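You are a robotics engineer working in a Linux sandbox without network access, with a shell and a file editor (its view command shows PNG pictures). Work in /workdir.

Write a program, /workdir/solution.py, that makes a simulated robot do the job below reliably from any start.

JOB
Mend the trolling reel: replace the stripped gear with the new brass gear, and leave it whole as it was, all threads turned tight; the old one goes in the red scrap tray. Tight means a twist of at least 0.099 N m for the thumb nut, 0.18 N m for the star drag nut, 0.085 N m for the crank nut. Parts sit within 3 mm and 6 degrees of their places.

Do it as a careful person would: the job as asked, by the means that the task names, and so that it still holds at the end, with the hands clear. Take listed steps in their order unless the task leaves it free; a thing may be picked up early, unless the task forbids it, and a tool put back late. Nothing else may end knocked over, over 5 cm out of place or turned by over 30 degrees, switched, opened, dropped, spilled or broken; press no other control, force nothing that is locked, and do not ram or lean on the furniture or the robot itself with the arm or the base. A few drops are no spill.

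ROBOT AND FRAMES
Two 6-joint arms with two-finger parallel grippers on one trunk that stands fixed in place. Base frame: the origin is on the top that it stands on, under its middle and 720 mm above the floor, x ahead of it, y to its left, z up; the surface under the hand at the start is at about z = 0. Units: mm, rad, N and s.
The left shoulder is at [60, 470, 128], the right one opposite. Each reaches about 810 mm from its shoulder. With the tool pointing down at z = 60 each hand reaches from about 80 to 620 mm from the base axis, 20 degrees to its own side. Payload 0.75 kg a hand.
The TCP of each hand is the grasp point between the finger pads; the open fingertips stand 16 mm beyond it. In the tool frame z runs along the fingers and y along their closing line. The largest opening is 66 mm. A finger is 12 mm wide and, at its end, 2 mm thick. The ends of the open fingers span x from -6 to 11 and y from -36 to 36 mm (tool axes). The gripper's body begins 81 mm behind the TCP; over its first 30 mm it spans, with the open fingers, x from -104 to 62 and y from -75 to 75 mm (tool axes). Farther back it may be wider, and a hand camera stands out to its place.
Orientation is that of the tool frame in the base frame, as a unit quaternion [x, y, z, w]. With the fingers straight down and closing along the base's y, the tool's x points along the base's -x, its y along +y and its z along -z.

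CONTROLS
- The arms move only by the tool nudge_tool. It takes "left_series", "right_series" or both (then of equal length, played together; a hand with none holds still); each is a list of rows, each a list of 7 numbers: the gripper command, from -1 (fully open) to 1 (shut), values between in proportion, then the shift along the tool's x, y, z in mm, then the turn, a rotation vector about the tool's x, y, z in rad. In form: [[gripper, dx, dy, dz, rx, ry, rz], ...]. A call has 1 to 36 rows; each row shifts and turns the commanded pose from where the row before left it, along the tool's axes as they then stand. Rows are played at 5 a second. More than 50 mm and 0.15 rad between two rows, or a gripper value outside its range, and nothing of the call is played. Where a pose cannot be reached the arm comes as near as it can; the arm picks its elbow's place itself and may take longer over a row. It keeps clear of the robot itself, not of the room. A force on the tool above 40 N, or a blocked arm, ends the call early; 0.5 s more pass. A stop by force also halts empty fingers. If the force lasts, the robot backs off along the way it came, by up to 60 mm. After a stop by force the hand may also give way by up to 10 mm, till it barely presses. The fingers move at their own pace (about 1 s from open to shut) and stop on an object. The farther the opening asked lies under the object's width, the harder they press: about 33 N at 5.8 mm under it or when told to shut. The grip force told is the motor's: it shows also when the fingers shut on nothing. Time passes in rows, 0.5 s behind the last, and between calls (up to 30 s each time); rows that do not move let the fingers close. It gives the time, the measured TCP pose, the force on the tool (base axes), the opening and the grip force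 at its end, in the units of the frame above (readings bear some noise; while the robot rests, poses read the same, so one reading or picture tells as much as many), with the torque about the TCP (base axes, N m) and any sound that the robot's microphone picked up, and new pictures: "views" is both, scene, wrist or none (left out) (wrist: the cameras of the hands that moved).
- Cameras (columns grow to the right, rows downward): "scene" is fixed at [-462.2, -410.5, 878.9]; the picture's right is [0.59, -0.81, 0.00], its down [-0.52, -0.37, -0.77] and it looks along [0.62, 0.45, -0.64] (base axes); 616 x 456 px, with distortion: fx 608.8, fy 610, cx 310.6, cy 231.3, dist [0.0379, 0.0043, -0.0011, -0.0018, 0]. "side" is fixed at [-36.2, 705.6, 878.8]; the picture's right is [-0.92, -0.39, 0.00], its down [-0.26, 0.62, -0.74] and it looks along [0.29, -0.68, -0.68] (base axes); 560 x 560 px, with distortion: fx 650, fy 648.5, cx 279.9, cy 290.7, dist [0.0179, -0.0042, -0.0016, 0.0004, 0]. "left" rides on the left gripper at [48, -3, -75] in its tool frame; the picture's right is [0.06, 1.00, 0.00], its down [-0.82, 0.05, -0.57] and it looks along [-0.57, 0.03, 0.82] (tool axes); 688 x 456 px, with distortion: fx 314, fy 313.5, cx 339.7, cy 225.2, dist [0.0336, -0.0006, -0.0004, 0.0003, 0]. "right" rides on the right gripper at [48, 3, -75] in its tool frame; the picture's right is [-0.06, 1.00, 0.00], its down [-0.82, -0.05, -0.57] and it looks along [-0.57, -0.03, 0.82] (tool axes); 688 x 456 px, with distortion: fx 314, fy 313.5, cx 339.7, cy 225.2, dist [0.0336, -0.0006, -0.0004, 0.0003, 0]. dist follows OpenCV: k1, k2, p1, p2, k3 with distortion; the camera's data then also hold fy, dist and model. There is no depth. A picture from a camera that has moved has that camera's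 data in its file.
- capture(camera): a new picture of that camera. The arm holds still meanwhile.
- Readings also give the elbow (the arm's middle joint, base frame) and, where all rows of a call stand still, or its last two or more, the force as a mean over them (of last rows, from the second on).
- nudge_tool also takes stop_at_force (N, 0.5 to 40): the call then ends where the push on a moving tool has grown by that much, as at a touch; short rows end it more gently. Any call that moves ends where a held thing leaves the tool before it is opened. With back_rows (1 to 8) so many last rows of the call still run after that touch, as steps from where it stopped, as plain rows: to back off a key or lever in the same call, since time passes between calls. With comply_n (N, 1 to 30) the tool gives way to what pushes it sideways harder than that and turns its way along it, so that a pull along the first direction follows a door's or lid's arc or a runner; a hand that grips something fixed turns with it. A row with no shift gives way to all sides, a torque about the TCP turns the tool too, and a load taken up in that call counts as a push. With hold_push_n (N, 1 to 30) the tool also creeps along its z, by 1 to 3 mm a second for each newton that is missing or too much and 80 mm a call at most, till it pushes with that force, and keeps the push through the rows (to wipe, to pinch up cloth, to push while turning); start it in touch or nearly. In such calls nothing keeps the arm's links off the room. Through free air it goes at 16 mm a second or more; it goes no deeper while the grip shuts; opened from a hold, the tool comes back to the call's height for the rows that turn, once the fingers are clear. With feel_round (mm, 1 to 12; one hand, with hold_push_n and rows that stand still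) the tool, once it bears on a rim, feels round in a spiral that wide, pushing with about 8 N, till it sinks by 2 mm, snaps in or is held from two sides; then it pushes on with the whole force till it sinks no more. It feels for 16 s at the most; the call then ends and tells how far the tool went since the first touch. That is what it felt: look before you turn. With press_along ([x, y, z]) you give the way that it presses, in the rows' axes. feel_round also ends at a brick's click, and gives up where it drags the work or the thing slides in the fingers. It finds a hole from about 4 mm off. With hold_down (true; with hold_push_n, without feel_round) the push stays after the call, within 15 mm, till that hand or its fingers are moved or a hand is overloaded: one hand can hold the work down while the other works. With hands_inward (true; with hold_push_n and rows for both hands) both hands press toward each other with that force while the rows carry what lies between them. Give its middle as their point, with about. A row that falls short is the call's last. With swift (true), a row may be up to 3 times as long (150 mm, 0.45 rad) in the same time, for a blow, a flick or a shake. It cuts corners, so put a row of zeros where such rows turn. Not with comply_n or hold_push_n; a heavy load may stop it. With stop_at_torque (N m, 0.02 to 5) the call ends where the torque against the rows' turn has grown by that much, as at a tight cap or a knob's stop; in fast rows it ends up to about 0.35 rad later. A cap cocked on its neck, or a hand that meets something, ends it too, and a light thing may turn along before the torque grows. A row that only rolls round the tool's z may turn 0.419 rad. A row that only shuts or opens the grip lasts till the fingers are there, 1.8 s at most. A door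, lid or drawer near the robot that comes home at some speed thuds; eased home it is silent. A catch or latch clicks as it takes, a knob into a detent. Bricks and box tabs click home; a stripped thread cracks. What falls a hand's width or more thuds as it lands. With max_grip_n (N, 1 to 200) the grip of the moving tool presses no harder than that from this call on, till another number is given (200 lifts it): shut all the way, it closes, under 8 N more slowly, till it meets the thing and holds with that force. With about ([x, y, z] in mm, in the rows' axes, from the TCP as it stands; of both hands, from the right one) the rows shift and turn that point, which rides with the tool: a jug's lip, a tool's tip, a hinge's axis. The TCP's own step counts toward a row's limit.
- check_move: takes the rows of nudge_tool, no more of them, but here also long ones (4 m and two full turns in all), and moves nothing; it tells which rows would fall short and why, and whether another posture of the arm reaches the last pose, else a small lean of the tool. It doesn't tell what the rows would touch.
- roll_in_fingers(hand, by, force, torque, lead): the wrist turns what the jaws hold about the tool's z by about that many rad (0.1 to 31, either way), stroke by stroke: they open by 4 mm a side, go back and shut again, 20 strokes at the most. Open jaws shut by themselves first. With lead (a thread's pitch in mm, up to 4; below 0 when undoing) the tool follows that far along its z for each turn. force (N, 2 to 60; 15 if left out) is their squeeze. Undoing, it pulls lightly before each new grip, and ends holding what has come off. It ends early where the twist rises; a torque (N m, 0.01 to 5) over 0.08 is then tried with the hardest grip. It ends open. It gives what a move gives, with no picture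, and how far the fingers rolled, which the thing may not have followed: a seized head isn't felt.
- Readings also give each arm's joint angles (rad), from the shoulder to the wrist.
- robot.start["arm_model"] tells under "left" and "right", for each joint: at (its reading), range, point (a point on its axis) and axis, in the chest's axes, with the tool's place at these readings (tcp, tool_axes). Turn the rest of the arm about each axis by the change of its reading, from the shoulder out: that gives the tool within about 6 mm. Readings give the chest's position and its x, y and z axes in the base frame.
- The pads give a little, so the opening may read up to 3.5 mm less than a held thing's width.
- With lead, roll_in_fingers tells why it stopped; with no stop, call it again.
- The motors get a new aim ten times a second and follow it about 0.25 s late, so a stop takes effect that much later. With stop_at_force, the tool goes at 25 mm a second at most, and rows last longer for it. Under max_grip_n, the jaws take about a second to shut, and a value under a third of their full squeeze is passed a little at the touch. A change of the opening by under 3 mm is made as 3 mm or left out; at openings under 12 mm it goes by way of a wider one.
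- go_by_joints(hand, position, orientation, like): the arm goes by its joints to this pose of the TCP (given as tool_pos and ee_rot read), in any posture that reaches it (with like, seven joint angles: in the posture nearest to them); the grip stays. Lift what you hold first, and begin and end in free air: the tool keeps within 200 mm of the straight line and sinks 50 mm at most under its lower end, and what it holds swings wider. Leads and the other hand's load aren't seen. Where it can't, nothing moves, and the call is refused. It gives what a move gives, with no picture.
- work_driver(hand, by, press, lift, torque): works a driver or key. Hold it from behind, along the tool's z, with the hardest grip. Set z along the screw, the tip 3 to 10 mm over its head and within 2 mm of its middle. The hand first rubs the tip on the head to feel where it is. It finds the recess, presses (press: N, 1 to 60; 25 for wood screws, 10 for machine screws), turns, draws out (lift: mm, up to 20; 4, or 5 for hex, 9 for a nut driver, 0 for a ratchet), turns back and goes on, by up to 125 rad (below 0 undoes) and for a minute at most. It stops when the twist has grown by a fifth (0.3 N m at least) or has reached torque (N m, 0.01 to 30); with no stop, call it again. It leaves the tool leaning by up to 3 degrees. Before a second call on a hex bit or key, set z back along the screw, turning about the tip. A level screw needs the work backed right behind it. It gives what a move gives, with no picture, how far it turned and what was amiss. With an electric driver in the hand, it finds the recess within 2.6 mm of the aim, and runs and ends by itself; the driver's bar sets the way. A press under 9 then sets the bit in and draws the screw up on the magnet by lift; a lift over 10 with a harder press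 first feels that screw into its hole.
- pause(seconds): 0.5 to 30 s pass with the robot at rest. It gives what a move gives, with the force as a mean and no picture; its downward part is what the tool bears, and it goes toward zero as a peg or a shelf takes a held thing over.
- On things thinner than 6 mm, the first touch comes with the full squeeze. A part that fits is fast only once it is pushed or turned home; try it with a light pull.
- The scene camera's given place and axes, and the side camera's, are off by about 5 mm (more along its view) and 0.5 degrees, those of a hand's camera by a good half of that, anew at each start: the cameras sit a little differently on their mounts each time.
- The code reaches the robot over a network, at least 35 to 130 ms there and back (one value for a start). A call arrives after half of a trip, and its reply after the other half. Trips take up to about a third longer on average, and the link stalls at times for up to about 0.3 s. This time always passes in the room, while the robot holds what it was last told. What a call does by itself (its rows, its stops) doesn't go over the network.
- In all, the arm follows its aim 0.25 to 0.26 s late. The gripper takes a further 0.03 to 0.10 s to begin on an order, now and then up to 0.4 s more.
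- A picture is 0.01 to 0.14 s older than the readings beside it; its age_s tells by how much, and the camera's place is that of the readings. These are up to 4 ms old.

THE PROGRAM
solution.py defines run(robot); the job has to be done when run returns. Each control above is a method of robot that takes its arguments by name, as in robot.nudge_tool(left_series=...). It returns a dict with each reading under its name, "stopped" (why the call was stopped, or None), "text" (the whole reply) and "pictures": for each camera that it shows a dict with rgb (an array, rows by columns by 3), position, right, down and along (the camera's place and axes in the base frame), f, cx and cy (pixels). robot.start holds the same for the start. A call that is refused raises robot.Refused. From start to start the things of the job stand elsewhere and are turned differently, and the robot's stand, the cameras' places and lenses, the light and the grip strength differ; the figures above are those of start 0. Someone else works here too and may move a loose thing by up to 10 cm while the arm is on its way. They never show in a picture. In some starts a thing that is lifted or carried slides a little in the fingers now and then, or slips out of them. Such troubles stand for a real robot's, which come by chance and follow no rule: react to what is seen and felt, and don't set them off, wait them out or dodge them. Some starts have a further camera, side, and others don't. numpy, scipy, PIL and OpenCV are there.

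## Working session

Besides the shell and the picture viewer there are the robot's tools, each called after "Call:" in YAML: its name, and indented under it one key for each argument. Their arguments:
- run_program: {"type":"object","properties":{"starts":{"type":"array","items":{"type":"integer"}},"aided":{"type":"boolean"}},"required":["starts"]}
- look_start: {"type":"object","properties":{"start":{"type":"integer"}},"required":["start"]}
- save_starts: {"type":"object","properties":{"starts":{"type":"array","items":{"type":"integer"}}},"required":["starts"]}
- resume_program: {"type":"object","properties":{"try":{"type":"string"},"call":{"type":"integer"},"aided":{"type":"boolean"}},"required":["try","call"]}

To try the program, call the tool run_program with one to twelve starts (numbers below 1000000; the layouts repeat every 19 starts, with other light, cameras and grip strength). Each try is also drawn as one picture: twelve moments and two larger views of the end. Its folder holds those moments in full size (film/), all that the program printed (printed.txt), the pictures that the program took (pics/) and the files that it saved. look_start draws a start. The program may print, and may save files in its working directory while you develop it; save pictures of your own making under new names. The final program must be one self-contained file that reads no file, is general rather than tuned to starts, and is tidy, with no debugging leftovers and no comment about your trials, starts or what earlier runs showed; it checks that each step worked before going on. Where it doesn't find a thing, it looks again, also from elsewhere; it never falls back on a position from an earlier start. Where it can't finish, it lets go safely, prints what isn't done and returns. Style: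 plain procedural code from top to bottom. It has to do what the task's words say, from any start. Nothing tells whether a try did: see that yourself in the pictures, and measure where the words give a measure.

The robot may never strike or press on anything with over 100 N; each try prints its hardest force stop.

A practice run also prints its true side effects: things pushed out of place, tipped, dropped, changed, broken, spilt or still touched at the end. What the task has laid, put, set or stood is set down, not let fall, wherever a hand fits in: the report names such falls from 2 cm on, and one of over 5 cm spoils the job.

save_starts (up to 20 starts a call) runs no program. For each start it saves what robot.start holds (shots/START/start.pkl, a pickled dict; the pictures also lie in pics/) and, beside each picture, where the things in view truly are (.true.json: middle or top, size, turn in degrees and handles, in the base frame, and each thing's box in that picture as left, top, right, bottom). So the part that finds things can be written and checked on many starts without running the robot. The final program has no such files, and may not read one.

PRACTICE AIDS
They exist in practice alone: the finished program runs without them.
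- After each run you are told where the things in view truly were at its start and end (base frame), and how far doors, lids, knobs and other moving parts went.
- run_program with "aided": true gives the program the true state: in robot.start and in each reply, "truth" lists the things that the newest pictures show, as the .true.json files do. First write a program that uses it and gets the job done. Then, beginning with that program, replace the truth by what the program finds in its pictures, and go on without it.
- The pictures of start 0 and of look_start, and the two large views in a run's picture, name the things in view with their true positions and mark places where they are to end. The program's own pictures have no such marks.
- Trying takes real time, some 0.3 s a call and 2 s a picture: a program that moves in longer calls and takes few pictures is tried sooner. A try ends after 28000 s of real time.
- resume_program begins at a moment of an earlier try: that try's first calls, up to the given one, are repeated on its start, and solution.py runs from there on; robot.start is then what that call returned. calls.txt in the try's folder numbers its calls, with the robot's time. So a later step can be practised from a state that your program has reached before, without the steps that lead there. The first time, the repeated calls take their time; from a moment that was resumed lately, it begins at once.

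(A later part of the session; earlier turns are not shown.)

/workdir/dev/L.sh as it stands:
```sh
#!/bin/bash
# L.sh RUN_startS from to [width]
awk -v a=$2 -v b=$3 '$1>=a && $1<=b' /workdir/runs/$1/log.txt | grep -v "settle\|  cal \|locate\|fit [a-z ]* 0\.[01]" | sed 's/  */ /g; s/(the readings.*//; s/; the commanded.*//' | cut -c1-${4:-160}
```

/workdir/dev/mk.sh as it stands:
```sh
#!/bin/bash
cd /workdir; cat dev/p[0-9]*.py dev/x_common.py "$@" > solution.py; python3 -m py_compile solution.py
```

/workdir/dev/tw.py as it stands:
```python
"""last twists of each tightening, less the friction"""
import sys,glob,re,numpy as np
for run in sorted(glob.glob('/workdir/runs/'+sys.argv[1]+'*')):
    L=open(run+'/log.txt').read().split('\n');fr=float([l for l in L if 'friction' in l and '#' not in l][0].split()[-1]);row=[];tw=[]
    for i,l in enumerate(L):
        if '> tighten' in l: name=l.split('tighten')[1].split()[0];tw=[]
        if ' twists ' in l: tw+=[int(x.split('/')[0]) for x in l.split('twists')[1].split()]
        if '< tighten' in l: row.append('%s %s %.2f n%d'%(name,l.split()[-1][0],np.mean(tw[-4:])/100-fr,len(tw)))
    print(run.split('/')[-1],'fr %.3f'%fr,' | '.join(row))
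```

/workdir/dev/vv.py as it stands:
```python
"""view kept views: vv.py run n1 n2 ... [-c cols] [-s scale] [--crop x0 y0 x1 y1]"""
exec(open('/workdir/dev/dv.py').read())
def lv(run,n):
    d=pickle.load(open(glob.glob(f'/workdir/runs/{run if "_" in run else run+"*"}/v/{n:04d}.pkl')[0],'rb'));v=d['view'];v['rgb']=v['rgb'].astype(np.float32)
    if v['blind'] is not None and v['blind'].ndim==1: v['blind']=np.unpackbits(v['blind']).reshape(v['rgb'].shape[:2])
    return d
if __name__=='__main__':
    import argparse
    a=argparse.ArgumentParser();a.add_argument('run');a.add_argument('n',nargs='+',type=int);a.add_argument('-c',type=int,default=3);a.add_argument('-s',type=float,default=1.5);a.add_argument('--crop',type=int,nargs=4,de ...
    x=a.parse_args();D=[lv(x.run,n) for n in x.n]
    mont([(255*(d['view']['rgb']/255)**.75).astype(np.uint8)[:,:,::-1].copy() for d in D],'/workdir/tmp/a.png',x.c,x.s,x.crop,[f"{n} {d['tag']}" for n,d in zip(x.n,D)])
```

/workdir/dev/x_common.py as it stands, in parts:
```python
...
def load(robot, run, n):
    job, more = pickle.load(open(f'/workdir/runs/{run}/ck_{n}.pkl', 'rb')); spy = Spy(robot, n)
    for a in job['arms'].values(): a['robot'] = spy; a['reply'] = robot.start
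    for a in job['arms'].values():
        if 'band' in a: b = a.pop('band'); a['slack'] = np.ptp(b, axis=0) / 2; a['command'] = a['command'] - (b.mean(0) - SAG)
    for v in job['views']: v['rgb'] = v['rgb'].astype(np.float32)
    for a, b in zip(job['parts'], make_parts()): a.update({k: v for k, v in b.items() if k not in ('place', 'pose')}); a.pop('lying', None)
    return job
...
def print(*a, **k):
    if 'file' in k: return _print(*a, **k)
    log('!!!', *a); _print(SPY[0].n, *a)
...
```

Call:
run_program:
  starts: [998,999,1000,1001,1002,1003,1004,1005,1006,1007,1008,1009]

```text
start 998: the program ran to its end; ended at 1954 s after 923 calls; force stops 0; side effects: none; picture: runs/045_start998/film.png
truly, at the start (base frame, mm): new brass gear middle [148.0, -126.0, 8.0], turned -83.0 degrees; reel side cover middle [125.0, -10.0, 100.0], turned -90.0 degrees; reel crank middle [105.0, -10.0, 154.0], turned -90.0 degrees; thumb nut middle [133.0, 21.0, 113.0], turned -90.0 degrees; thumb nut middle [133.0, -41.0, 113.0], turned -90.0 degrees; star drag nut middle [105.0, -12.0, 123.0], turned -90.0 degrees; crank nut middle [105.0, -10.0, 153.0], turned -90.0 degrees; red scrap tray top [90.0, 189.0, 4.0], turned -57.0 degrees; reel leaflet middle [391.0, -41.0, 133.0], turned -73.0 degrees; red scrap tray middle [90.0, 189.0, 13.0], turned -57.0 degrees
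truly, at the end (base frame, mm): new brass gear middle [105.0, -10.0, 92.0], turned -83.0 degrees; reel side cover middle [125.0, -10.0, 100.0], turned -90.0 degrees; reel crank middle [105.0, -10.0, 154.0], turned -90.0 degrees; thumb nut middle [133.0, 21.0, 113.0], turned 92.0 degrees; thumb nut middle [133.0, -41.0, 113.0], turned 83.0 degrees; star drag nut middle [107.0, -8.0, 123.0], turned 45.0 degrees; crank nut middle [105.0, -10.0, 153.0], turned 68.0 degrees; stripped gear middle [90.0, 187.0, 12.0], turned 123.0 degrees; red scrap tray top [90.0, 189.0, 4.0], turned -57.0 degrees; rod handle leaflet middle [444.0, 730.0, 133.0], turned -90.0 degrees
The reel is mended, and the old gear is in the scrap tray.

start 999: the program ran to its end; ended at 1869 s after 875 calls; force stops 0; side effects: none; picture: runs/045_start999/film.png
truly, at the start (base frame, mm): new brass gear middle [228.0, -207.0, 8.0], turned -160.0 degrees; reel side cover middle [125.0, -110.0, 100.0], turned -90.0 degrees; reel crank middle [105.0, -110.0, 154.0], turned -90.0 degrees; thumb nut middle [133.0, -79.0, 113.0], turned -90.0 degrees; thumb nut middle [133.0, -141.0, 113.0], turned -90.0 degrees; star drag nut middle [105.0, -112.0, 123.0], turned -90.0 degrees; crank nut middle [105.0, -110.0, 153.0], turned -90.0 degrees; red scrap tray top [136.0, 54.0, 4.0], turned -93.0 degrees; rod handle leaflet middle [444.0, 630.0, 133.0], turned -90.0 degrees; reel leaflet middle [420.0, -155.0, 133.0], turned -100.0 degrees
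truly, at the end (base frame, mm): new brass gear middle [105.0, -110.0, 92.0], turned 140.0 degrees; reel side cover middle [125.0, -110.0, 100.0], turned -90.0 degrees; reel crank middle [105.0, -110.0, 154.0], turned -90.0 degrees; thumb nut middle [133.0, -79.0, 113.0], turned 93.0 degrees; thumb nut middle [133.0, -141.0, 113.0], turned 93.0 degrees; star drag nut middle [107.0, -108.0, 123.0], turned 44.0 degrees; crank nut middle [105.0, -110.0, 153.0], turned 71.0 degrees; stripped gear middle [137.0, 56.0, 12.0], turned -93.0 degrees; red scrap tray top [136.0, 54.0, 4.0], turned -93.0 degrees; rod handle leaflet middle [444.0, 630.0, 133.0], turned -90.0 degrees; reel leaflet middle [420.0, -155.0, 133.0], turned -100.0 degrees
The reel is mended, and the old gear is in the scrap tray.

start 1000: the program ran to its end; ended at 1999 s after 946 calls; force stops 0; side effects: none; picture: runs/045_start1000/film.png
truly, at the start (base frame, mm): new brass gear middle [19.0, -171.0, 8.0], turned -33.0 degrees; reel side cover middle [125.0, -110.0, 100.0], turned -90.0 degrees; reel crank middle [105.0, -110.0, 154.0], turned -90.0 degrees; thumb nut middle [133.0, -79.0, 113.0], turned -90.0 degrees; thumb nut middle [133.0, -141.0, 113.0], turned -90.0 degrees; star drag nut middle [105.0, -112.0, 123.0], turned -90.0 degrees; crank nut middle [105.0, -110.0, 153.0], turned -90.0 degrees; red scrap tray top [112.0, 102.0, 4.0], turned -89.0 degrees; rod handle leaflet middle [444.0, 630.0, 133.0], turned -90.0 degrees; reel leaflet middle [433.0, -137.0, 133.0], turned -88.0 degrees
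truly, at the end (base frame, mm): new brass gear middle [105.0, -110.0, 92.0], turned 177.0 degrees; reel side cover middle [125.0, -110.0, 100.0], turned -91.0 degrees; reel crank middle [105.0, -110.0, 154.0], turned -90.0 degrees; thumb nut middle [133.0, -79.0, 113.0], turned 61.0 degrees; thumb nut middle [133.0, -141.0, 113.0], turned 53.0 degrees; star drag nut middle [107.0, -108.0, 123.0], turned 46.0 degrees; crank nut middle [105.0, -110.0, 153.0], turned 39.0 degrees; stripped gear middle [113.0, 103.0, 12.0], turned -88.0 degrees; red scrap tray top [112.0, 102.0, 4.0], turned -89.0 degrees; rod handle leaflet middle [444.0, 630.0, 133.0], turned -90.0 degrees; reel leaflet middle [433.0, -137.0, 133.0], turned -88.0 degrees; blue trim ring middle [40.0, 633.0, 4.0], turned -121.0 degrees
The reel is mended, and the old gear is in the scrap tray.

start 1001: the program ran to its end; ended at 2145 s after 1017 calls; force stops 0; side effects: none; picture: runs/045_start1001/film.png
truly, at the start (base frame, mm): new brass gear middle [199.0, -6.0, 8.0], turned 144.0 degrees; reel side cover middle [125.0, -110.0, 100.0], turned -90.0 degrees; reel crank middle [105.0, -110.0, 154.0], turned -90.0 degrees; thumb nut middle [133.0, -79.0, 113.0], turned -90.0 degrees; star drag nut middle [105.0, -112.0, 123.0], turned -90.0 degrees; crank nut middle [105.0, -110.0, 153.0], turned -90.0 degrees; red scrap tray top [44.0, 165.0, 4.0], turned -122.0 degrees; rod handle leaflet middle [444.0, 630.0, 133.0], turned -90.0 degrees; reel leaflet middle [386.0, -100.0, 133.0], turned -103.0 degrees; reel seat middle [176.0, 765.0, 36.0], turned -74.0 degrees; blue trim ring middle [40.0, 633.0, 4.0], turned -121.0 degrees
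truly, at the end (base frame, mm): new brass gear middle [105.0, -110.0, 92.0], turned 95.0 degrees; reel side cover middle [125.0, -110.0, 100.0], turned -90.0 degrees; reel crank middle [105.0, -110.0, 154.0], turned -89.0 degrees; thumb nut middle [133.0, -79.0, 113.0], turned 88.0 degrees; thumb nut middle [133.0, -141.0, 113.0], turned 77.0 degrees; star drag nut middle [107.0, -108.0, 123.0], turned 42.0 degrees; crank nut middle [105.0, -110.0, 153.0], turned 60.0 degrees; stripped gear middle [47.0, 163.0, 12.0], turned -123.0 degrees; red scrap tray top [44.0, 165.0, 4.0], turned -122.0 degrees; rod handle leaflet middle [444.0, 630.0, 133.0], turned -90.0 degrees; reel leaflet middle [386.0, -100.0, 133.0], turned -103.0 degrees
Trouble: the thumb nut does not stand where it should.
The reel is mended, and the old gear is in the scrap tray.

start 1002: the program ran to its end; ended at 2007 s after 951 calls; force stops 0; side effects: none; picture: runs/045_start1002/film.png
truly, at the start (base frame, mm): new brass gear middle [81.0, -200.0, 8.0], turned -152.0 degrees; reel side cover middle [125.0, -10.0, 100.0], turned -90.0 degrees; reel crank middle [105.0, -10.0, 154.0], turned -90.0 degrees; thumb nut middle [133.0, 21.0, 113.0], turned -90.0 degrees; thumb nut middle [133.0, -41.0, 113.0], turned -90.0 degrees; star drag nut middle [105.0, -12.0, 123.0], turned -90.0 degrees; crank nut middle [105.0, -10.0, 153.0], turned -90.0 degrees; red scrap tray top [20.0, 128.0, 4.0], turned -105.0 degrees; reel leaflet middle [483.0, -129.0, 133.0], turned -93.0 degrees; rod handle leaflet middle [444.0, 730.0, 133.0], turned -90.0 degrees
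truly, at the end (base frame, mm): new brass gear middle [105.0, -10.0, 92.0], turned 111.0 degrees; reel side cover middle [125.0, -10.0, 100.0], turned -90.0 degrees; reel crank middle [105.0, -10.0, 154.0], turned -90.0 degrees; thumb nut middle [133.0, 21.0, 113.0], turned -135.0 degrees; thumb nut middle [133.0, -41.0, 113.0], turned 46.0 degrees; star drag nut middle [107.0, -8.0, 123.0], turned 45.0 degrees; crank nut middle [105.0, -10.0, 153.0], turned 82.0 degrees; stripped gear middle [20.0, 126.0, 12.0], turned -105.0 degrees; red scrap tray top [20.0, 128.0, 4.0], turned -105.0 degrees; rod handle leaflet middle [444.0, 730.0, 133.0], turned -90.0 degrees
The reel is mended, and the old gear is in the scrap tray.

start 1003: the program ran to its end; ended at 2014 s after 945 calls; force stops 0; side effects: none; picture: runs/045_start1003/film.png
truly, at the start (base frame, mm): new brass gear middle [0.0, -332.0, 8.0], turned 74.0 degrees; reel side cover middle [125.0, -110.0, 100.0], turned -90.0 degrees; reel crank middle [105.0, -110.0, 154.0], turned -90.0 degrees; thumb nut middle [133.0, -79.0, 113.0], turned -90.0 degrees; star drag nut middle [105.0, -112.0, 123.0], turned -90.0 degrees; crank nut middle [105.0, -110.0, 153.0], turned -90.0 degrees; red scrap tray top [123.0, 137.0, 4.0], turned -95.0 degrees; rod handle leaflet middle [444.0, 630.0, 133.0], turned -90.0 degrees; reel leaflet middle [345.0, -86.0, 133.0], turned -99.0 degrees
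truly, at the end (base frame, mm): new brass gear middle [105.0, -110.0, 92.0], turned -17.0 degrees; reel side cover middle [125.0, -110.0, 100.0], turned -91.0 degrees; reel crank middle [105.0, -110.0, 154.0], turned -90.0 degrees; thumb nut middle [133.0, -79.0, 113.0], turned 100.0 degrees; thumb nut middle [133.0, -141.0, 113.0], turned 77.0 degrees; star drag nut middle [107.0, -108.0, 123.0], turned 45.0 degrees; crank nut middle [105.0, -110.0, 153.0], turned 59.0 degrees; stripped gear middle [124.0, 134.0, 12.0], turned -94.0 degrees; red scrap tray top [123.0, 137.0, 4.0], turned -95.0 degrees; rod handle leaflet middle [444.0, 630.0, 133.0], turned -90.0 degrees; reel leaflet middle [345.0, -86.0, 133.0], turned -99.0 degrees
The reel is mended, and the old gear is in the scrap tray.

start 1004: the program ran to its end; ended at 2219 s after 1051 calls; force stops 0; side effects: none; picture: runs/045_start1004/film.png
truly, at the start (base frame, mm): new brass gear middle [238.0, -98.0, 8.0], turned -79.0 degrees; reel side cover middle [125.0, -110.0, 100.0], turned -90.0 degrees; reel crank middle [105.0, -110.0, 154.0], turned -90.0 degrees; thumb nut middle [133.0, -79.0, 113.0], turned -90.0 degrees; thumb nut middle [133.0, -141.0, 113.0], turned -90.0 degrees; star drag nut middle [105.0, -112.0, 123.0], turned -90.0 degrees; crank nut middle [105.0, -110.0, 153.0], turned -90.0 degrees; red scrap tray top [157.0, 59.0, 4.0], turned -120.0 degrees; rod handle leaflet middle [444.0, 630.0, 133.0], turned -90.0 degrees; reel leaflet middle [400.0, -77.0, 133.0], turned -84.0 degrees; blue trim ring middle [40.0, 633.0, 4.0], turned -121.0 degrees
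truly, at the end (base frame, mm): new brass gear middle [105.0, -110.0, 92.0], turned -169.0 degrees; reel side cover middle [125.0, -110.0, 100.0], turned -90.0 degrees; reel crank middle [105.0, -110.0, 154.0], turned -90.0 degrees; thumb nut middle [133.0, -79.0, 113.0], turned 89.0 degrees; thumb nut middle [133.0, -141.0, 113.0], turned 77.0 degrees; star drag nut middle [107.0, -111.0, 123.0], turned -28.0 degrees; crank nut middle [105.0, -110.0, 153.0], turned 87.0 degrees; stripped gear middle [159.0, 57.0, 12.0], turned -96.0 degrees; red scrap tray top [157.0, 59.0, 4.0], turned -120.0 degrees; rod handle leaflet middle [444.0, 630.0, 133.0], turned -90.0 degrees
Trouble: the star drag nut does not stand where it should.
Trouble: the star drag nut has shifted in the fingers.
The reel is mended, and the old gear is in the scrap tray.

start 1005: the program ran to its end; ended at 2164 s after 1055 calls; force stops 0; side effects: none; picture: runs/045_start1005/film.png
truly, at the start (base frame, mm): new brass gear middle [96.0, -177.0, 8.0], turned 94.0 degrees; reel side cover middle [125.0, -10.0, 100.0], turned -90.0 degrees; reel crank middle [105.0, -10.0, 154.0], turned -90.0 degrees; thumb nut middle [133.0, 21.0, 113.0], turned -90.0 degrees; star drag nut middle [105.0, -12.0, 123.0], turned -90.0 degrees; crank nut middle [105.0, -10.0, 153.0], turned -90.0 degrees; red scrap tray top [39.0, 170.0, 4.0], turned -70.0 degrees; reel leaflet middle [375.0, -94.0, 133.0], turned -77.0 degrees; rod handle leaflet middle [444.0, 730.0, 133.0], turned -90.0 degrees
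truly, at the end (base frame, mm): new brass gear middle [105.0, -10.0, 92.0], turned 97.0 degrees; reel side cover middle [125.0, -10.0, 100.0], turned -91.0 degrees; reel crank middle [105.0, -10.0, 154.0], turned -90.0 degrees; thumb nut middle [133.0, 21.0, 113.0], turned 101.0 degrees; thumb nut middle [133.0, -41.0, 113.0], turned 30.0 degrees; star drag nut middle [107.0, -8.0, 123.0], turned 45.0 degrees; crank nut middle [105.0, -10.0, 153.0], turned 74.0 degrees; stripped gear middle [40.0, 168.0, 12.0], turned 103.0 degrees; red scrap tray top [39.0, 169.0, 4.0], turned -70.0 degrees; rod handle leaflet middle [444.0, 730.0, 133.0], turned -90.0 degrees; reel leaflet middle [375.0, -94.0, 133.0], turned -77.0 degrees
Trouble: the star drag nut does not stand where it should.
The reel is mended, and the old gear is in the scrap tray.

start 1006: the program ran to its end; ended at 2182 s after 1038 calls; force stops 0; side effects: none; picture: runs/045_start1006/film.png
truly, at the start (base frame, mm): new brass gear middle [138.0, -332.0, 8.0], turned 14.0 degrees; reel side cover middle [125.0, -110.0, 100.0], turned -90.0 degrees; reel crank middle [105.0, -110.0, 154.0], turned -90.0 degrees; thumb nut middle [133.0, -79.0, 113.0], turned -90.0 degrees; thumb nut middle [133.0, -141.0, 113.0], turned -90.0 degrees; star drag nut middle [105.0, -112.0, 123.0], turned -90.0 degrees; crank nut middle [105.0, -110.0, 153.0], turned -90.0 degrees; red scrap tray top [134.0, 96.0, 4.0], turned -77.0 degrees; rod handle leaflet middle [444.0, 630.0, 133.0], turned -90.0 degrees; reel leaflet middle [380.0, -139.0, 133.0], turned -102.0 degrees; reel seat middle [176.0, 765.0, 36.0], turned -74.0 degrees; blue trim ring middle [40.0, 633.0, 4.0], turned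 -121.0 degrees
truly, at the end (base frame, mm): new brass gear middle [105.0, -110.0, 92.0], turned -176.0 degrees; reel side cover middle [125.0, -110.0, 100.0], turned -90.0 degrees; reel crank middle [105.0, -110.0, 154.0], turned -90.0 degrees; thumb nut middle [133.0, -79.0, 113.0], turned -132.0 degrees; thumb nut middle [133.0, -141.0, 113.0], turned 90.0 degrees; star drag nut middle [107.0, -108.0, 123.0], turned 45.0 degrees; crank nut middle [105.0, -110.0, 153.0], turned 73.0 degrees; stripped gear middle [134.0, 93.0, 12.0], turned 124.0 degrees; red scrap tray top [134.0, 96.0, 4.0], turned -77.0 degrees; rod handle leaflet middle [444.0, 630.0, 133.0], turned -90.0 degrees; reel leaflet middle [380.0, -139.0, 133.0], turned -102.0 degrees; blue trim ring middle [40.0, 633.0, 4.0], turned -121.0 degrees
Trouble: the right arm was stopped: out of reach.
The reel is mended, and the old gear is in the scrap tray.

start 1007: the program ran to its end; ended at 2116 s after 1018 calls; force stops 0; side effects: none; picture: runs/045_start1007/film.png
truly, at the start (base frame, mm): new brass gear middle [245.0, -94.0, 8.0], turned -46.0 degrees; reel side cover middle [125.0, -110.0, 100.0], turned -90.0 degrees; reel crank middle [105.0, -110.0, 154.0], turned -90.0 degrees; thumb nut middle [133.0, -141.0, 113.0], turned -90.0 degrees; star drag nut middle [105.0, -112.0, 123.0], turned -90.0 degrees; crank nut middle [105.0, -110.0, 153.0], turned -90.0 degrees; red scrap tray top [137.0, 147.0, 4.0], turned -85.0 degrees; rod handle leaflet middle [444.0, 630.0, 133.0], turned -90.0 degrees; reel leaflet middle [434.0, -146.0, 133.0], turned -107.0 degrees; reel seat middle [176.0, 765.0, 36.0], turned -74.0 degrees
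truly, at the end (base frame, mm): new brass gear middle [105.0, -110.0, 92.0], turned 44.0 degrees; reel side cover middle [125.0, -110.0, 100.0], turned -91.0 degrees; reel crank middle [105.0, -110.0, 154.0], turned -90.0 degrees; thumb nut middle [133.0, -79.0, 113.0], turned 75.0 degrees; thumb nut middle [133.0, -141.0, 113.0], turned 86.0 degrees; star drag nut middle [107.0, -108.0, 123.0], turned 43.0 degrees; crank nut middle [105.0, -110.0, 153.0], turned 93.0 degrees; stripped gear middle [138.0, 144.0, 12.0], turned 94.0 degrees; red scrap tray top [137.0, 147.0, 4.0], turned -85.0 degrees; rod handle leaflet middle [444.0, 630.0, 133.0], turned -90.0 degrees; reel leaflet middle [434.0, -146.0, 133.0], turned -107.0 degrees
The reel is mended, and the old gear is in the scrap tray.

start 1008: the program ran to its end; ended at 2183 s after 1011 calls; force stops 0; side effects: none; picture: runs/045_start1008/film.png
truly, at the start (base frame, mm): new brass gear middle [263.0, -31.0, 8.0], turned 18.0 degrees; reel side cover middle [125.0, -110.0, 100.0], turned -90.0 degrees; reel crank middle [105.0, -110.0, 154.0], turned -90.0 degrees; thumb nut middle [133.0, -79.0, 113.0], turned -90.0 degrees; thumb nut middle [133.0, -141.0, 113.0], turned -90.0 degrees; star drag nut middle [105.0, -112.0, 123.0], turned -90.0 degrees; crank nut middle [105.0, -110.0, 153.0], turned -90.0 degrees; red scrap tray top [123.0, 163.0, 4.0], turned -56.0 degrees; rod handle leaflet middle [444.0, 630.0, 133.0], turned -90.0 degrees; reel leaflet middle [424.0, -130.0, 133.0], turned -91.0 degrees; reel seat middle [176.0, 765.0, 36.0], turned -74.0 degrees
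truly, at the end (base frame, mm): new brass gear middle [105.0, -110.0, 92.0], turned -68.0 degrees; reel side cover middle [125.0, -110.0, 100.0], turned -90.0 degrees; reel crank middle [105.0, -110.0, 154.0], turned -90.0 degrees; thumb nut middle [133.0, -79.0, 113.0], turned 68.0 degrees; thumb nut middle [133.0, -141.0, 113.0], turned 86.0 degrees; star drag nut middle [107.0, -108.0, 123.0], turned 46.0 degrees; crank nut middle [105.0, -110.0, 153.0], turned 83.0 degrees; stripped gear middle [124.0, 160.0, 12.0], turned 124.0 degrees; red scrap tray top [123.0, 163.0, 4.0], turned -56.0 degrees; rod handle leaflet middle [444.0, 630.0, 133.0], turned -90.0 degrees; reel leaflet middle [424.0, -130.0, 133.0], turned -91.0 degrees
Trouble: the thumb nut does not stand where it should.
The reel is mended, and the old gear is in the scrap tray.

start 1009: the program ran to its end; ended at 2199 s after 1044 calls; force stops 0; side effects: none; picture: runs/045_start1009/film.png
truly, at the start (base frame, mm): new brass gear middle [141.0, -268.0, 8.0], turned -56.0 degrees; reel side cover middle [125.0, -110.0, 100.0], turned -90.0 degrees; reel crank middle [105.0, -110.0, 154.0], turned -90.0 degrees; thumb nut middle [133.0, -79.0, 113.0], turned -90.0 degrees; thumb nut middle [133.0, -141.0, 113.0], turned -90.0 degrees; star drag nut middle [105.0, -112.0, 123.0], turned -90.0 degrees; crank nut middle [105.0, -110.0, 153.0], turned -90.0 degrees; red scrap tray top [142.0, 140.0, 4.0], turned -127.0 degrees; rod handle leaflet middle [444.0, 630.0, 133.0], turned -90.0 degrees; reel leaflet middle [435.0, -99.0, 133.0], turned -102.0 degrees; reel seat middle [176.0, 765.0, 36.0], turned -74.0 degrees
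truly, at the end (base frame, mm): new brass gear middle [105.0, -110.0, 92.0], turned -58.0 degrees; reel side cover middle [125.0, -110.0, 100.0], turned -90.0 degrees; reel crank middle [105.0, -110.0, 154.0], turned -90.0 degrees; thumb nut middle [133.0, -79.0, 113.0], turned 105.0 degrees; thumb nut middle [133.0, -141.0, 113.0], turned 80.0 degrees; star drag nut middle [107.0, -108.0, 123.0], turned 44.0 degrees; crank nut middle [105.0, -110.0, 153.0], turned 85.0 degrees; stripped gear middle [143.0, 138.0, 12.0], turned -127.0 degrees; red scrap tray top [142.0, 140.0, 4.0], turned -127.0 degrees; rod handle leaflet middle [444.0, 630.0, 133.0], turned -90.0 degrees
The reel is mended, and the old gear is in the scrap tray.
```

```bash
cd /workdir; cp solution.py dev/old/v9/solution.py; head -c 600 runs/045_start1002/calls.txt; wc -l runs/045_start1002/calls.txt; ls runs/045_start1002; dev/mk.sh
```

```text
1 2.0 s nudge_tool
2 3.8 s nudge_tool
3 5.2 s nudge_tool
4 9.4 s nudge_tool
5 10.1 s nudge_tool
6 10.3 s check_move
7 12.5 s nudge_tool
8 13.3 s nudge_tool
9 14.2 s nudge_tool
10 15.2 s nudge_tool
11 15.4 s check_move
12 18.0 s nudge_tool
13 18.8 s nudge_tool
14 18.9 s check_move
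15 22.0 s nudge_tool
16 22.8 s nudge_tool
17 23.0 s check_move
18 29.0 s nudge_tool
19 29.8 s nudge_tool
20 30.9 s nudge_tool
21 31.8 s nudge_tool
22 32.8 s nudge_tool
23 33.8 s nudge_tool
24 34.8 s nudge_tool
25 35.8 s nudge_tool
26 36.8 s nudge_tool
27 37.8 s nudge_tool
28 38.8 s nudge_tool
29 39.7 s nudge_tool
30 4951 runs/045_start1002/calls.txt
calls.txt
film
film.png
pics
printed.txt
solution.py
```

Call:
run_program:
  starts: [1002,1004,1006]
  aided: true

```text
start 1002: the program ran to its end; ended at 2153 s after 1017 calls; force stops 0; side effects: none; picture: runs/046_start1002/film.png
truly, at the start (base frame, mm): new brass gear middle [81.0, -200.0, 8.0], turned -152.0 degrees; reel side cover middle [125.0, -10.0, 100.0], turned -90.0 degrees; reel crank middle [105.0, -10.0, 154.0], turned -90.0 degrees; thumb nut middle [133.0, 21.0, 113.0], turned -90.0 degrees; thumb nut middle [133.0, -41.0, 113.0], turned -90.0 degrees; star drag nut middle [105.0, -12.0, 123.0], turned -90.0 degrees; crank nut middle [105.0, -10.0, 153.0], turned -90.0 degrees; red scrap tray top [20.0, 128.0, 4.0], turned -105.0 degrees; reel leaflet middle [483.0, -129.0, 133.0], turned -93.0 degrees; rod handle leaflet middle [444.0, 730.0, 133.0], turned -90.0 degrees
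truly, at the end (base frame, mm): new brass gear middle [105.0, -10.0, 92.0], turned 104.0 degrees; reel side cover middle [125.0, -11.0, 100.0], turned -90.0 degrees; reel crank middle [105.0, -10.0, 154.0], turned -90.0 degrees; thumb nut middle [133.0, 21.0, 113.0], turned 86.0 degrees; thumb nut middle [133.0, -41.0, 113.0], turned 84.0 degrees; star drag nut middle [107.0, -9.0, 123.0], turned 30.0 degrees; crank nut middle [105.0, -10.0, 153.0], turned 94.0 degrees; stripped gear middle [20.0, 126.0, 12.0], turned -105.0 degrees; red scrap tray top [20.0, 127.0, 4.0], turned -105.0 degrees; rod handle leaflet middle [444.0, 730.0, 133.0], turned -90.0 degrees
483 Trouble: the new gear has slipped out of the fingers.
791 Trouble: the star drag nut has shifted in the fingers.
1012 The reel is mended, and the old gear is in the scrap tray.

start 1004: the program ran to its end; ended at 2243 s after 1046 calls; force stops 0; side effects: none; picture: runs/046_start1004/film.png
truly, at the start (base frame, mm): new brass gear middle [238.0, -98.0, 8.0], turned -79.0 degrees; reel side cover middle [125.0, -110.0, 100.0], turned -90.0 degrees; reel crank middle [105.0, -110.0, 154.0], turned -90.0 degrees; thumb nut middle [133.0, -79.0, 113.0], turned -90.0 degrees; thumb nut middle [133.0, -141.0, 113.0], turned -90.0 degrees; star drag nut middle [105.0, -112.0, 123.0], turned -90.0 degrees; crank nut middle [105.0, -110.0, 153.0], turned -90.0 degrees; red scrap tray top [157.0, 59.0, 4.0], turned -120.0 degrees; rod handle leaflet middle [444.0, 630.0, 133.0], turned -90.0 degrees; reel leaflet middle [400.0, -77.0, 133.0], turned -84.0 degrees; blue trim ring middle [40.0, 633.0, 4.0], turned -121.0 degrees
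truly, at the end (base frame, mm): new brass gear middle [105.0, -110.0, 92.0], turned -168.0 degrees; reel side cover middle [125.0, -110.0, 100.0], turned -90.0 degrees; reel crank middle [105.0, -110.0, 154.0], turned -90.0 degrees; thumb nut middle [133.0, -79.0, 113.0], turned 91.0 degrees; thumb nut middle [133.0, -141.0, 113.0], turned 76.0 degrees; star drag nut middle [104.0, -108.0, 123.0], turned 117.0 degrees; crank nut middle [105.0, -110.0, 153.0], turned 86.0 degrees; stripped gear middle [157.0, 57.0, 12.0], turned -143.0 degrees; red scrap tray top [157.0, 59.0, 4.0], turned -120.0 degrees; rod handle leaflet middle [444.0, 630.0, 133.0], turned -90.0 degrees
220 Trouble: the star drag nut has slipped out of the fingers.
260 Trouble: the star drag nut has slipped out of the fingers.
1041 The reel is mended, and the old gear is in the scrap tray.

start 1006: the program ran to its end; ended at 2086 s after 988 calls; force stops 0; side effects: none; picture: runs/046_start1006/film.png
truly, at the start (base frame, mm): new brass gear middle [138.0, -332.0, 8.0], turned 14.0 degrees; reel side cover middle [125.0, -110.0, 100.0], turned -90.0 degrees; reel crank middle [105.0, -110.0, 154.0], turned -90.0 degrees; thumb nut middle [133.0, -79.0, 113.0], turned -90.0 degrees; thumb nut middle [133.0, -141.0, 113.0], turned -90.0 degrees; star drag nut middle [105.0, -112.0, 123.0], turned -90.0 degrees; crank nut middle [105.0, -110.0, 153.0], turned -90.0 degrees; red scrap tray top [134.0, 96.0, 4.0], turned -77.0 degrees; rod handle leaflet middle [444.0, 630.0, 133.0], turned -90.0 degrees; reel leaflet middle [380.0, -139.0, 133.0], turned -102.0 degrees; reel seat middle [176.0, 765.0, 36.0], turned -74.0 degrees; blue trim ring middle [40.0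, 633.0, 4.0], turned -121.0 degrees
truly, at the end (base frame, mm): new brass gear middle [105.0, -110.0, 92.0], turned -67.0 degrees; reel side cover middle [125.0, -110.0, 100.0], turned -89.0 degrees; reel crank middle [105.0, -110.0, 154.0], turned -90.0 degrees; thumb nut middle [133.0, -79.0, 113.0], turned 94.0 degrees; thumb nut middle [133.0, -141.0, 113.0], turned 83.0 degrees; star drag nut middle [107.0, -108.0, 123.0], turned 45.0 degrees; crank nut middle [105.0, -110.0, 153.0], turned 76.0 degrees; stripped gear middle [134.0, 94.0, 12.0], turned 100.0 degrees; red scrap tray top [134.0, 96.0, 4.0], turned -77.0 degrees; rod handle leaflet middle [444.0, 630.0, 133.0], turned -90.0 degrees; reel leaflet middle [380.0, -139.0, 133.0], turned -102.0 degrees; blue trim ring middle [40.0, 633.0, 4.0], turned -121.0 degrees
512 Trouble: the right arm was stopped: out of reach.
539 Trouble: the new gear has slipped out of the fingers.
983 The reel is mended, and the old gear is in the scrap tray.
```

```bash
cd /workdir; python3 dev/tw.py 046; echo; dev/L.sh 046_start1004 205 270 150 | grep -v "sight\|on pin" | head -70
```

```text
046_start1002 fr 0.023 thumb T 0.20 n4 | thumb T 0.18 n4 | star T 0.28 n4 | crank T 0.16 n4
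046_start1004 fr 0.041 thumb T 0.16 n17 | thumb T 0.18 n4 | star T 0.26 n4 | crank T 0.15 n6
046_start1006 fr 0.033 thumb T 0.17 n6 | thumb T 0.27 n4 | star T 0.29 n6 | crank T 0.18 n16

205 stroke True z122.4 t 384.6 tip [ 114.8 -102.9 130.9] yaw -114.0 lean 0.2 w 50.7 19.6 F [1.3, 2.7, 0.6] Tz -0.07 q6 -2.91
206 swing 9.0 -> 0.0 t 386.0 tip [ 114.7 -103. 130.9] yaw -114.0 lean 0.3 w 50.7 19.6 F [2.0, 16.9, -12.9] Tz 0.01 q6 -2.91
210 fit star drag nut 0.81 195 [ 113.9 -103.9 122.6] yaw -42.0 lean 0.3 by [-0.1 0.1 0.2] T [103.0, -108.0] z123.0 yaw 138.0 tilt 0
214 grip t 400.7 tip [ 113.1 -103. 132.7] yaw -42.2 lean 0.3 w 50.7 18.2 F [-0.3, 4.1, -0.4] Tz 0.0 q6 2.12
215 stroke True z123.3 t 404.0 tip [ 114.4 -102.8 133.3] yaw -114.2 lean 0.4 w 50.7 17.9 F [1.7, 5.7, 1.7] Tz -0.06 q6 -2.91
216 swing 9.0 -> 10.1 t 405.4 tip [ 114.6 -103.3 143.3] yaw -114.3 lean 2.0 w 50.7 17.8 F [1.8, 11.4, -1.7] Tz -0.06 q6 -2.91
218 grip t 408.4 tip [ 114.4 -102.7 143.8] yaw -114.4 lean 2.1 w 50.4 32.1 F [-1.6, -2.5, -3.4] Tz -0.02 q6 -2.91
219 push to 163.7 t 410.8 tip [ 114.5 -103. 163.8] yaw -114.5 lean 0.6 w 50.4 32.1 F [-0.6, 0.4, -2.3] Tz 0.01 q6 -2.90
220 # nudge_tool stopped in row 7 (right hand): the held thing left the tool
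220 !!! Trouble: the star drag nut has slipped out of the fingers.
220 > free_hand
223 < free_hand 3
223 > search star drag nut
226 fit star drag nut 0.63 83 [ 114. -103.9 122.4] yaw -117.2 lean 0.0 by [0. 0.1 0.4] T [106.0, -108.0] z123.0 yaw 63.0 tilt 0
226 < search 3 reel [ 114. -104. 122.4] yaw -117.2 lean 0.0
227 spot [ 60. -270. 0.] yaw 120.0 lean 0.0
227 > take_off star drag nut right
230 fit star drag nut 0.79 103 [ 114.2 -104. 122.1] yaw -45.3 lean 0.1 by [ 0.2 0. -0.3] T [106.0, -108.0] z123.0 yaw 63.0 tilt 0
233 fit star drag nut 0.79 173 [ 113.9 -103.9 123.1] yaw -45.3 lean 0.3 by [-0.1 0.1 1. ] T [106.0, -108.0] z123.0 yaw 63.0 tilt 0
236 fit star drag nut 0.80 199 [ 113.9 -103.9 123.1] yaw -45.3 lean 0.3 by [-0.1 0.1 -0. ] T [106.0, -108.0] z123.0 yaw 63.0 tilt 0
240 grip t 454.2 tip [ 113.4 -103.1 131.3] yaw -45.2 lean 0.7 w 50.4 33.4 F [1.1, 9.3, 5.6] Tz -0.01 q6 2.18
241 # nudge_tool stopped in row 4 (right hand): the held thing left the tool
241 stroke False z123.2 t 455.5 tip [ 99.1 -97.9 131.9] yaw 3.5 lean 2.5 w 32.0 33.2 F [-4.9, 7.2, -2.0] Tz 0.3 q6 1.34
244 fit star drag nut 0.82 199 [ 114. -103.8 123.3] yaw -53.6 lean 0.2 by [-0. 0.2 0. ] T [106.0, -108.0] z123.0 yaw 54.0 tilt 0
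252 grip t 475.5 tip [ 113.3 -102.6 133.5] yaw -54.1 lean 0.7 w 50.7 18.2 F [-0.7, 8.2, 2.9] Tz -0.02 q6 2.32
253 stroke True z123.3 t 479.1 tip [ 115.3 -102.9 133.8] yaw -114.4 lean 0.6 w 50.7 17.8 F [0.4, 1.8, 0.6] Tz -0.07 q6 -2.91
254 swing 9.0 -> 10.6 t 480.4 tip [ 115.6 -103.3 144.4] yaw -114.2 lean 1.9 w 50.7 18.1 F [0.3, 8.7, -4.2] Tz -0.04 q6 -2.92
256 grip t 483.4 tip [ 115.5 -103.2 145.5] yaw -114.1 lean 2.0 w 50.4 32.6 F [-3.1, -5.7, -5.5] Tz -0.02 q6 -2.92
257 push to 165.5 t 486.2 tip [ 115.7 -103.6 163.8] yaw -114.0 lean 0.4 w 50.4 32.3 F [0.1, 3.6, -0.8] Tz 0.0 q6 -2.92
258 push to 174.5 t 488.1 tip [ 115.5 -103.4 177.6] yaw -114.0 lean 0.8 w 50.4 32.1 F [0.4, 1.8, 1.1] Tz 0.03 q6 -2.92
258 < take_off 31 None
258 > set_down star drag nut right
260 # nudge_tool heard: thud | stopped in row 11 (right hand): the held thing left the tool
260 !!! Trouble: the star drag nut has slipped out of the fingers.
260 > free_hand
263 < free_hand 3
263 > search star drag nut
267 fit star drag nut 0.89 82 [ -24.2 -144. -0. ] yaw -146.7 lean 0.1 by [-0.7 1.4 -0. ] T [-32.0, -148.0] z0.0 yaw 33.0 tilt 0
267 < search 4 bench [ -24.2 -144. -0. ] yaw -146.7 lean 0.0
267 CHECKPOINT park star drag nut t 503.9 23:16
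268 spot [ 45. -240. 0.] yaw 120.0 lean 0.0
268 > take_off thumb nut right
```

```bash
cd /workdir; dev/L.sh 046_start1002 772 815 170 | grep -v "sight\|on pin" | head -50; echo; dev/L.sh 046_start1006 503 560 260 | grep -v "sight\|on pin" | head -40
```

```text
772 fit star drag nut 0.85 203 [105.9 -16.6 148. ] yaw -125.6 lean 0.2 by [ 0. -0. 0.6] T [106.0, -9.0] z148.0 yaw 54.0 tilt 1
772 held True [-0.9 0.1 8.7] [-0. 0.1 -0.3] moved [ 0. 0.1 0.6 0.1 -0.1 -0. ] w 50.4
773 swing -10.0 -> -8.1 t 1585.2 tip [106.6 -15.7 148.5] yaw -125.9 lean 0.9 w 50.4 32.8 F [-0.2, -2.7, 2.1] Tz -0.01 q6 -2.56
773 > slide_down star drag nut right
774 push to 138.6 t 1587.4 tip [106.9 -15.3 141.2] yaw -126.2 lean 0.3 w 50.4 32.8 F [0.2, -5.8, -3.6] Tz -0.03 q6 -2.55
775 push to 131.2 t 1589.8 tip [106.8 -15.3 132.9] yaw -126.2 lean 0.3 w 50.4 32.6 F [0.7, 5.8, 0.4] Tz -0.02 q6 -2.55
775 < slide_down 2 True
775 > start_thread star drag nut right
776 stroke True z122.4 t 1596.2 tip [105.3 -15.7 133.6] yaw -79.5 lean 0.2 w 50.2 32.5 F [-1.4, -10.6, -6.8] Tz 0.04 q6 2.92
777 swing 9.0 -> 9.7 t 1597.6 tip [105.9 -16.1 143.3] yaw -79.5 lean 1.4 w 50.2 32.4 F [1.8, 11.2, -2.8] Tz 0.0 q6 2.92
778 < start_thread 3 False
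779 swing 5.0 -> 7.6 t 1600.4 tip [105.7 -16.2 151.3] yaw -79.5 lean 2.4 w 50.2 32.9 F [1.5, 14.8, -1.1] Tz -0.03 q6 2.92
791 held False [-0.9 0.1 8.7] [-0. 0.1 -0.3] moved [ 0. 0.1 0.6 0.1 -0.1 -0. ] w 43.9
791 !!! Trouble: the star drag nut has shifted in the fingers.
791 > free_hand
793 swing 9.0 -> 12.6 t 1635.2 tip [104.9 -15.9 170. ] yaw -123.7 lean 2.5 w 43.9 30.2 F [1.3, 19.5, 3.7] Tz -0.05 q6 -2.58
795 spot [ 255. -105. 0.] yaw 60.0 lean 0.0
795 > set_down star drag nut right
799 held False [-0.9 0.1 8.7] [-0. 0.1 -0.3] moved [ 0. 0.1 0.6 0.1 -0.1 -0. ] w 43.9
801 push to 9.7 t 1654.0 tip [ 254.9 -104.2 12.6] yaw 59.9 lean 0.5 w 43.9 30.2 F [-1.7, -1.4, 0.1] Tz -0.02 q6 0.10
802 push to 6.8 t 1656.0 tip [ 256.1 -102.3 12. ] yaw 59.7 lean 1.2 w 43.8 29.7 F [3.2, 6.6, 4.0] Tz -0.03 q6 0.10
806 fit star drag nut 0.63 138 [ 250.9 -101.3 0.9] yaw 81.3 lean 0.1 by [ 0.7 -0.2 -0.1] T [250.0, -97.0] z0.0 yaw -98.0 tilt 0
806 < set_down 11 None
808 < free_hand 17
808 > pick_up star drag nut right
812 fit star drag nut 0.65 119 [ 251.2 -101.1 0.8] yaw 81.3 lean 0.1 by [ 0.4 0.3 -0.1] T [250.0, -97.0] z0.0 yaw -98.0 tilt 0
815 fit star drag nut 0.68 165 [ 250.9 -101.2 0.7] yaw 81.5 lean 0.2 by [ 0.6 0.9 -0.2] T [250.0, -97.0] z0.0 yaw -98.0 tilt 0

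504 fit scrap tray 1.00 239 [135.1 89.8 0. ] yaw 102.6 lean 0.0 by [-0.8 -0.7 0. ] T [134.0, 96.0] z0.0 yaw -77.0 tilt 0
504 < search 5 bench [135.1 89.8 0. ] yaw 102.6 lean 0.0
504 CHECKPOINT scrap old gear t 1008.5 23:22
506 > pick_up new gear right
511 fit new gear 0.79 92 [ 139. -337.5 0. ] yaw -0.0 lean 0.1 by [0.8 0.1 0. ] T [138.0, -332.0] z0.0 yaw 14.0 tilt 0
512 # nudge_tool right hand out of reach, approached as far as the arm can: row 2 (row 2: the arm would meet the robot's body; short by 17.0 mm and 0.0 rad)
512 !!! Trouble: the right arm was stopped: out of reach.
512 > free_hand
515 < free_hand 3
515 > search new gear
519 fit new gear 0.23 13 [ 54.8 -246.7 0. ] yaw -147.4 lean 0.0 by [-1.1 0.7 0. ] T [138.0, -332.0] z0.0 yaw 14.0 tilt 0
522 fit new gear 0.44 17 [ 138.3 -334.3 0. ] yaw 94.2 lean 0.0 by [-0.3 -1.7 0. ] T [138.0, -332.0] z0.0 yaw 14.0 tilt 0
522 < search 7 bench [ 138.3 -334.3 0. ] yaw 94.2 lean 0.0
522 > pick_up new gear right
527 fit new gear 0.39 26 [ 138.7 -334.5 0. ] yaw 82.5 lean 0.0 by [ 0.3 -1.5 0. ] T [138.0, -332.0] z0.0 yaw 14.0 tilt 0
530 fit new gear 0.29 20 [ 139.7 -334.2 -0. ] yaw 87.7 lean 0.0 by [ 1. -0.7 -0. ] T [138.0, -332.0] z0.0 yaw 14.0 tilt 0
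538 grip t 1069.5 tip [ 139.4 -331.7 10.8] yaw 87.8 lean 31.0 w 27.1 33.0 F [0.5, 0.2, 0.1] Tz -0.04 q6 -0.17
539 # nudge_tool stopped in row 2 (right hand): the held thing left the tool
539 !!! Trouble: the new gear has slipped out of the fingers.
539 > free_hand
542 < free_hand 3
542 > search new gear
552 fit new gear 0.71 44 [ 136.7 -349.9 -0. ] yaw 87.5 lean 0.0 by [-0.9 -0.7 -0. ] T [136.0, -344.0] z0.0 yaw 22.0 tilt 0
552 fit new gear 0.20 11 [ 57.2 -262. -0. ] yaw 125.7 lean 0.0 by [-0.5 -2.5 -0. ] T [136.0, -344.0] z0.0 yaw 22.0 tilt 0
552 fit new gear 0.62 43 [ 139.2 -349.4 -0. ] yaw 8.3 lean 0.0 by [-2.3 -0.2 -0. ] T [136.0, -344.0] z0.0 yaw 22.0 tilt 0
552 fit new gear 0.59 27 [ 137.7 -349.8 0. ] yaw 87.5 lean 0.0 by [-1.9 -0.6 0. ] T [136.0, -344.0] z0.0 yaw 22.0 tilt 0
552 < search 10 bench [ 136.7 -349.9 -0. ] yaw 87.5 lean 0.0
552 > pick_up new gear right
557 fit new gear 0.82 97 [ 137.2 -349.7 -0. ] yaw 87.5 lean 0.1 by [-0.2 0.6 -0. ] T [136.0, -344.0] z0.0 yaw 22.0 tilt 0
559 fit new gear 0.71 112 [ 136.7 -349.6 -0. ] yaw 87.5 lean 0.1 by [-0.5 1. -0. ] T [136.0, -344.0] z0.0 yaw 22.0 tilt 0
```

```bash
cd /workdir
python3 dev/vv.py 046_start1006 519 522 527 546 549 552 -s 0.6 --crop 0 0 688 456; ls runs/046_start1006/v | awk '$1>="0515" && $1<"0556"' | tr '\n' ' '; grep -h -A1 "> start_thread star" runs/043*/log.txt | grep stroke | awk '{print $8,$9,$10,$11}' | tr '\n' ';'
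```

```text
0519.pkl 0522.pkl 0527.pkl 0530.pkl 0546.pkl 0549.pkl 0552.pkl [ 97.8 -8.2 130.9];[ 109.7 -103.9 131.4];[113.5 -96. 131.8] yaw;[ 105.5 -108. 131.7];[ 102.2 -108.4 130.1];[ 105.9 -105.2 128.8];[105.4 -0.3 130.3] yaw;[113.9 -55.8 130.5] yaw;[ 106. -104.3 129.4];[ 105.7 -107.8 128.3];[102.1 -12.8 131.2] yaw;[ 95.5 7.2 132.1];
```

View /workdir/tmp/a.png

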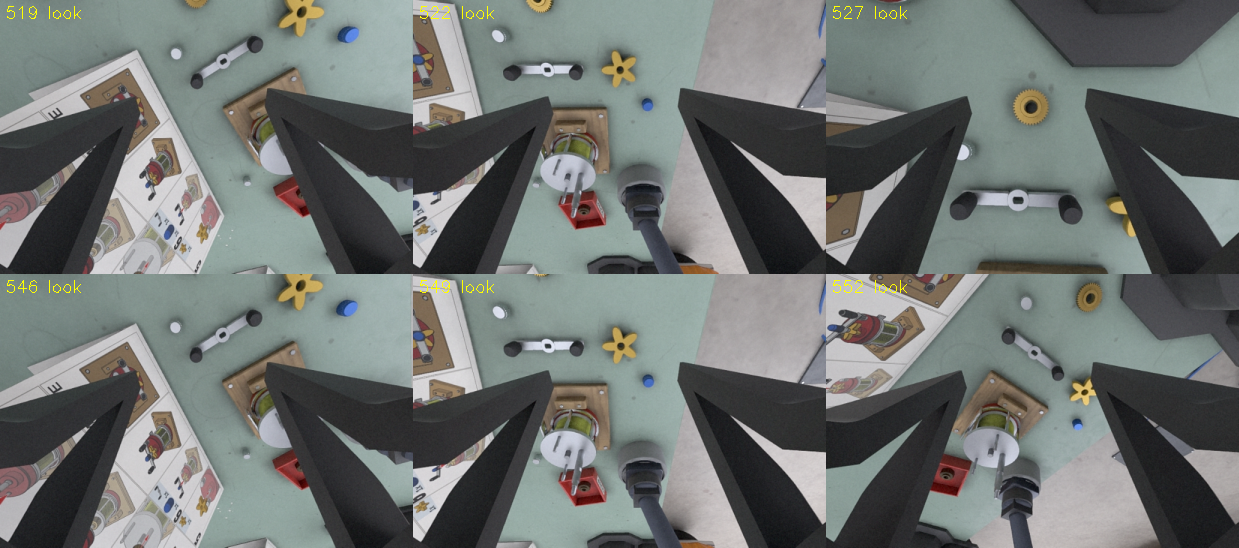

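```bash
cd /workdir; ls runs/045_start1002/pics | head -5; cat > /tmp/t.py <<'EOF'
import json,glob,numpy as np,sys
for run in ('045_start1002','045_start1006','045_start1003'):
    rows=[];last=None
    for f in sorted(glob.glob(f'/workdir/runs/{run}/pics/*right.json')):
        d=json.load(open(f));p=np.array(d['position']);r=np.array(d['right']);a=np.array(d['along']);dn=np.array(d['down'])
        R=np.array([r,dn,a]).T@np.array([[-.06,1,0],[-.82,-.05,-.57],[-.57,-.03,.82]]);t=p+R@(np.array([0,0,16])-[48,3,-75])
        if t[2]<70:
            k=(round(t[0]),round(t[1]),round(np.degrees(np.arctan2(-R[1,0],-R[0,0]))))
            if last is None or np.hypot(k[0]-last[0],k[1]-last[1])>25: rows.append('%s:%s'%(f.split('/')[-1][:3],k))
            last=k
        elif t[2]>100: last=None
    print(run,*rows)
EOF
python3 /tmp/t.py
```

```text
000_left.json
000_left.png
000_right.json
000_right.png
000_scene.json
045_start1002 130:(150, -236, 58) 160:(256, -233, 57) 264:(193, -175, 57) 335:(75, -263, 87) 412:(46, -161, 117) 443:(252, -51, 87) 518:(83, -198, 97) 571:(255, -51, 87) 621:(47, -157, 118) 704:(76, -264, 87) 800:(195, -173, 57) 902:(258, -232, 57) 941:(152, -235, 57)
045_start1006 103:(-16, -176, 120) 134:(-15, -178, 120) 166:(137, -237, -179) 271:(46, -238, 0) 350:(189, -283, 90) 456:(-15, -254, 30) 487:(273, -439, -30) 545:(230, 20, 90) 595:(135, -321, 0) 630:(129, -322, 81) 643:(-3, -105, -180) 667:(2, -105, -70) 708:(276, -443, -30) 739:(-17, -253, 30) 816:(190, -281, 80) 891:(46, -239, 0) 994:(138, -236, 179)
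045_start1003 134:(56, -233, 152) 166:(350, -405, -58) 262:(258, -403, 3) 336:(9, -187, 122) 410:(11, -263, 122) 437:(115, -263, 92) 492:(185, 22, 92) 548:(11, -327, 92) 588:(114, -261, 93) 621:(12, -262, 123) 712:(10, -186, 123) 810:(259, -404, 3) 914:(350, -405, -57) 946:(55, -234, 153)
```

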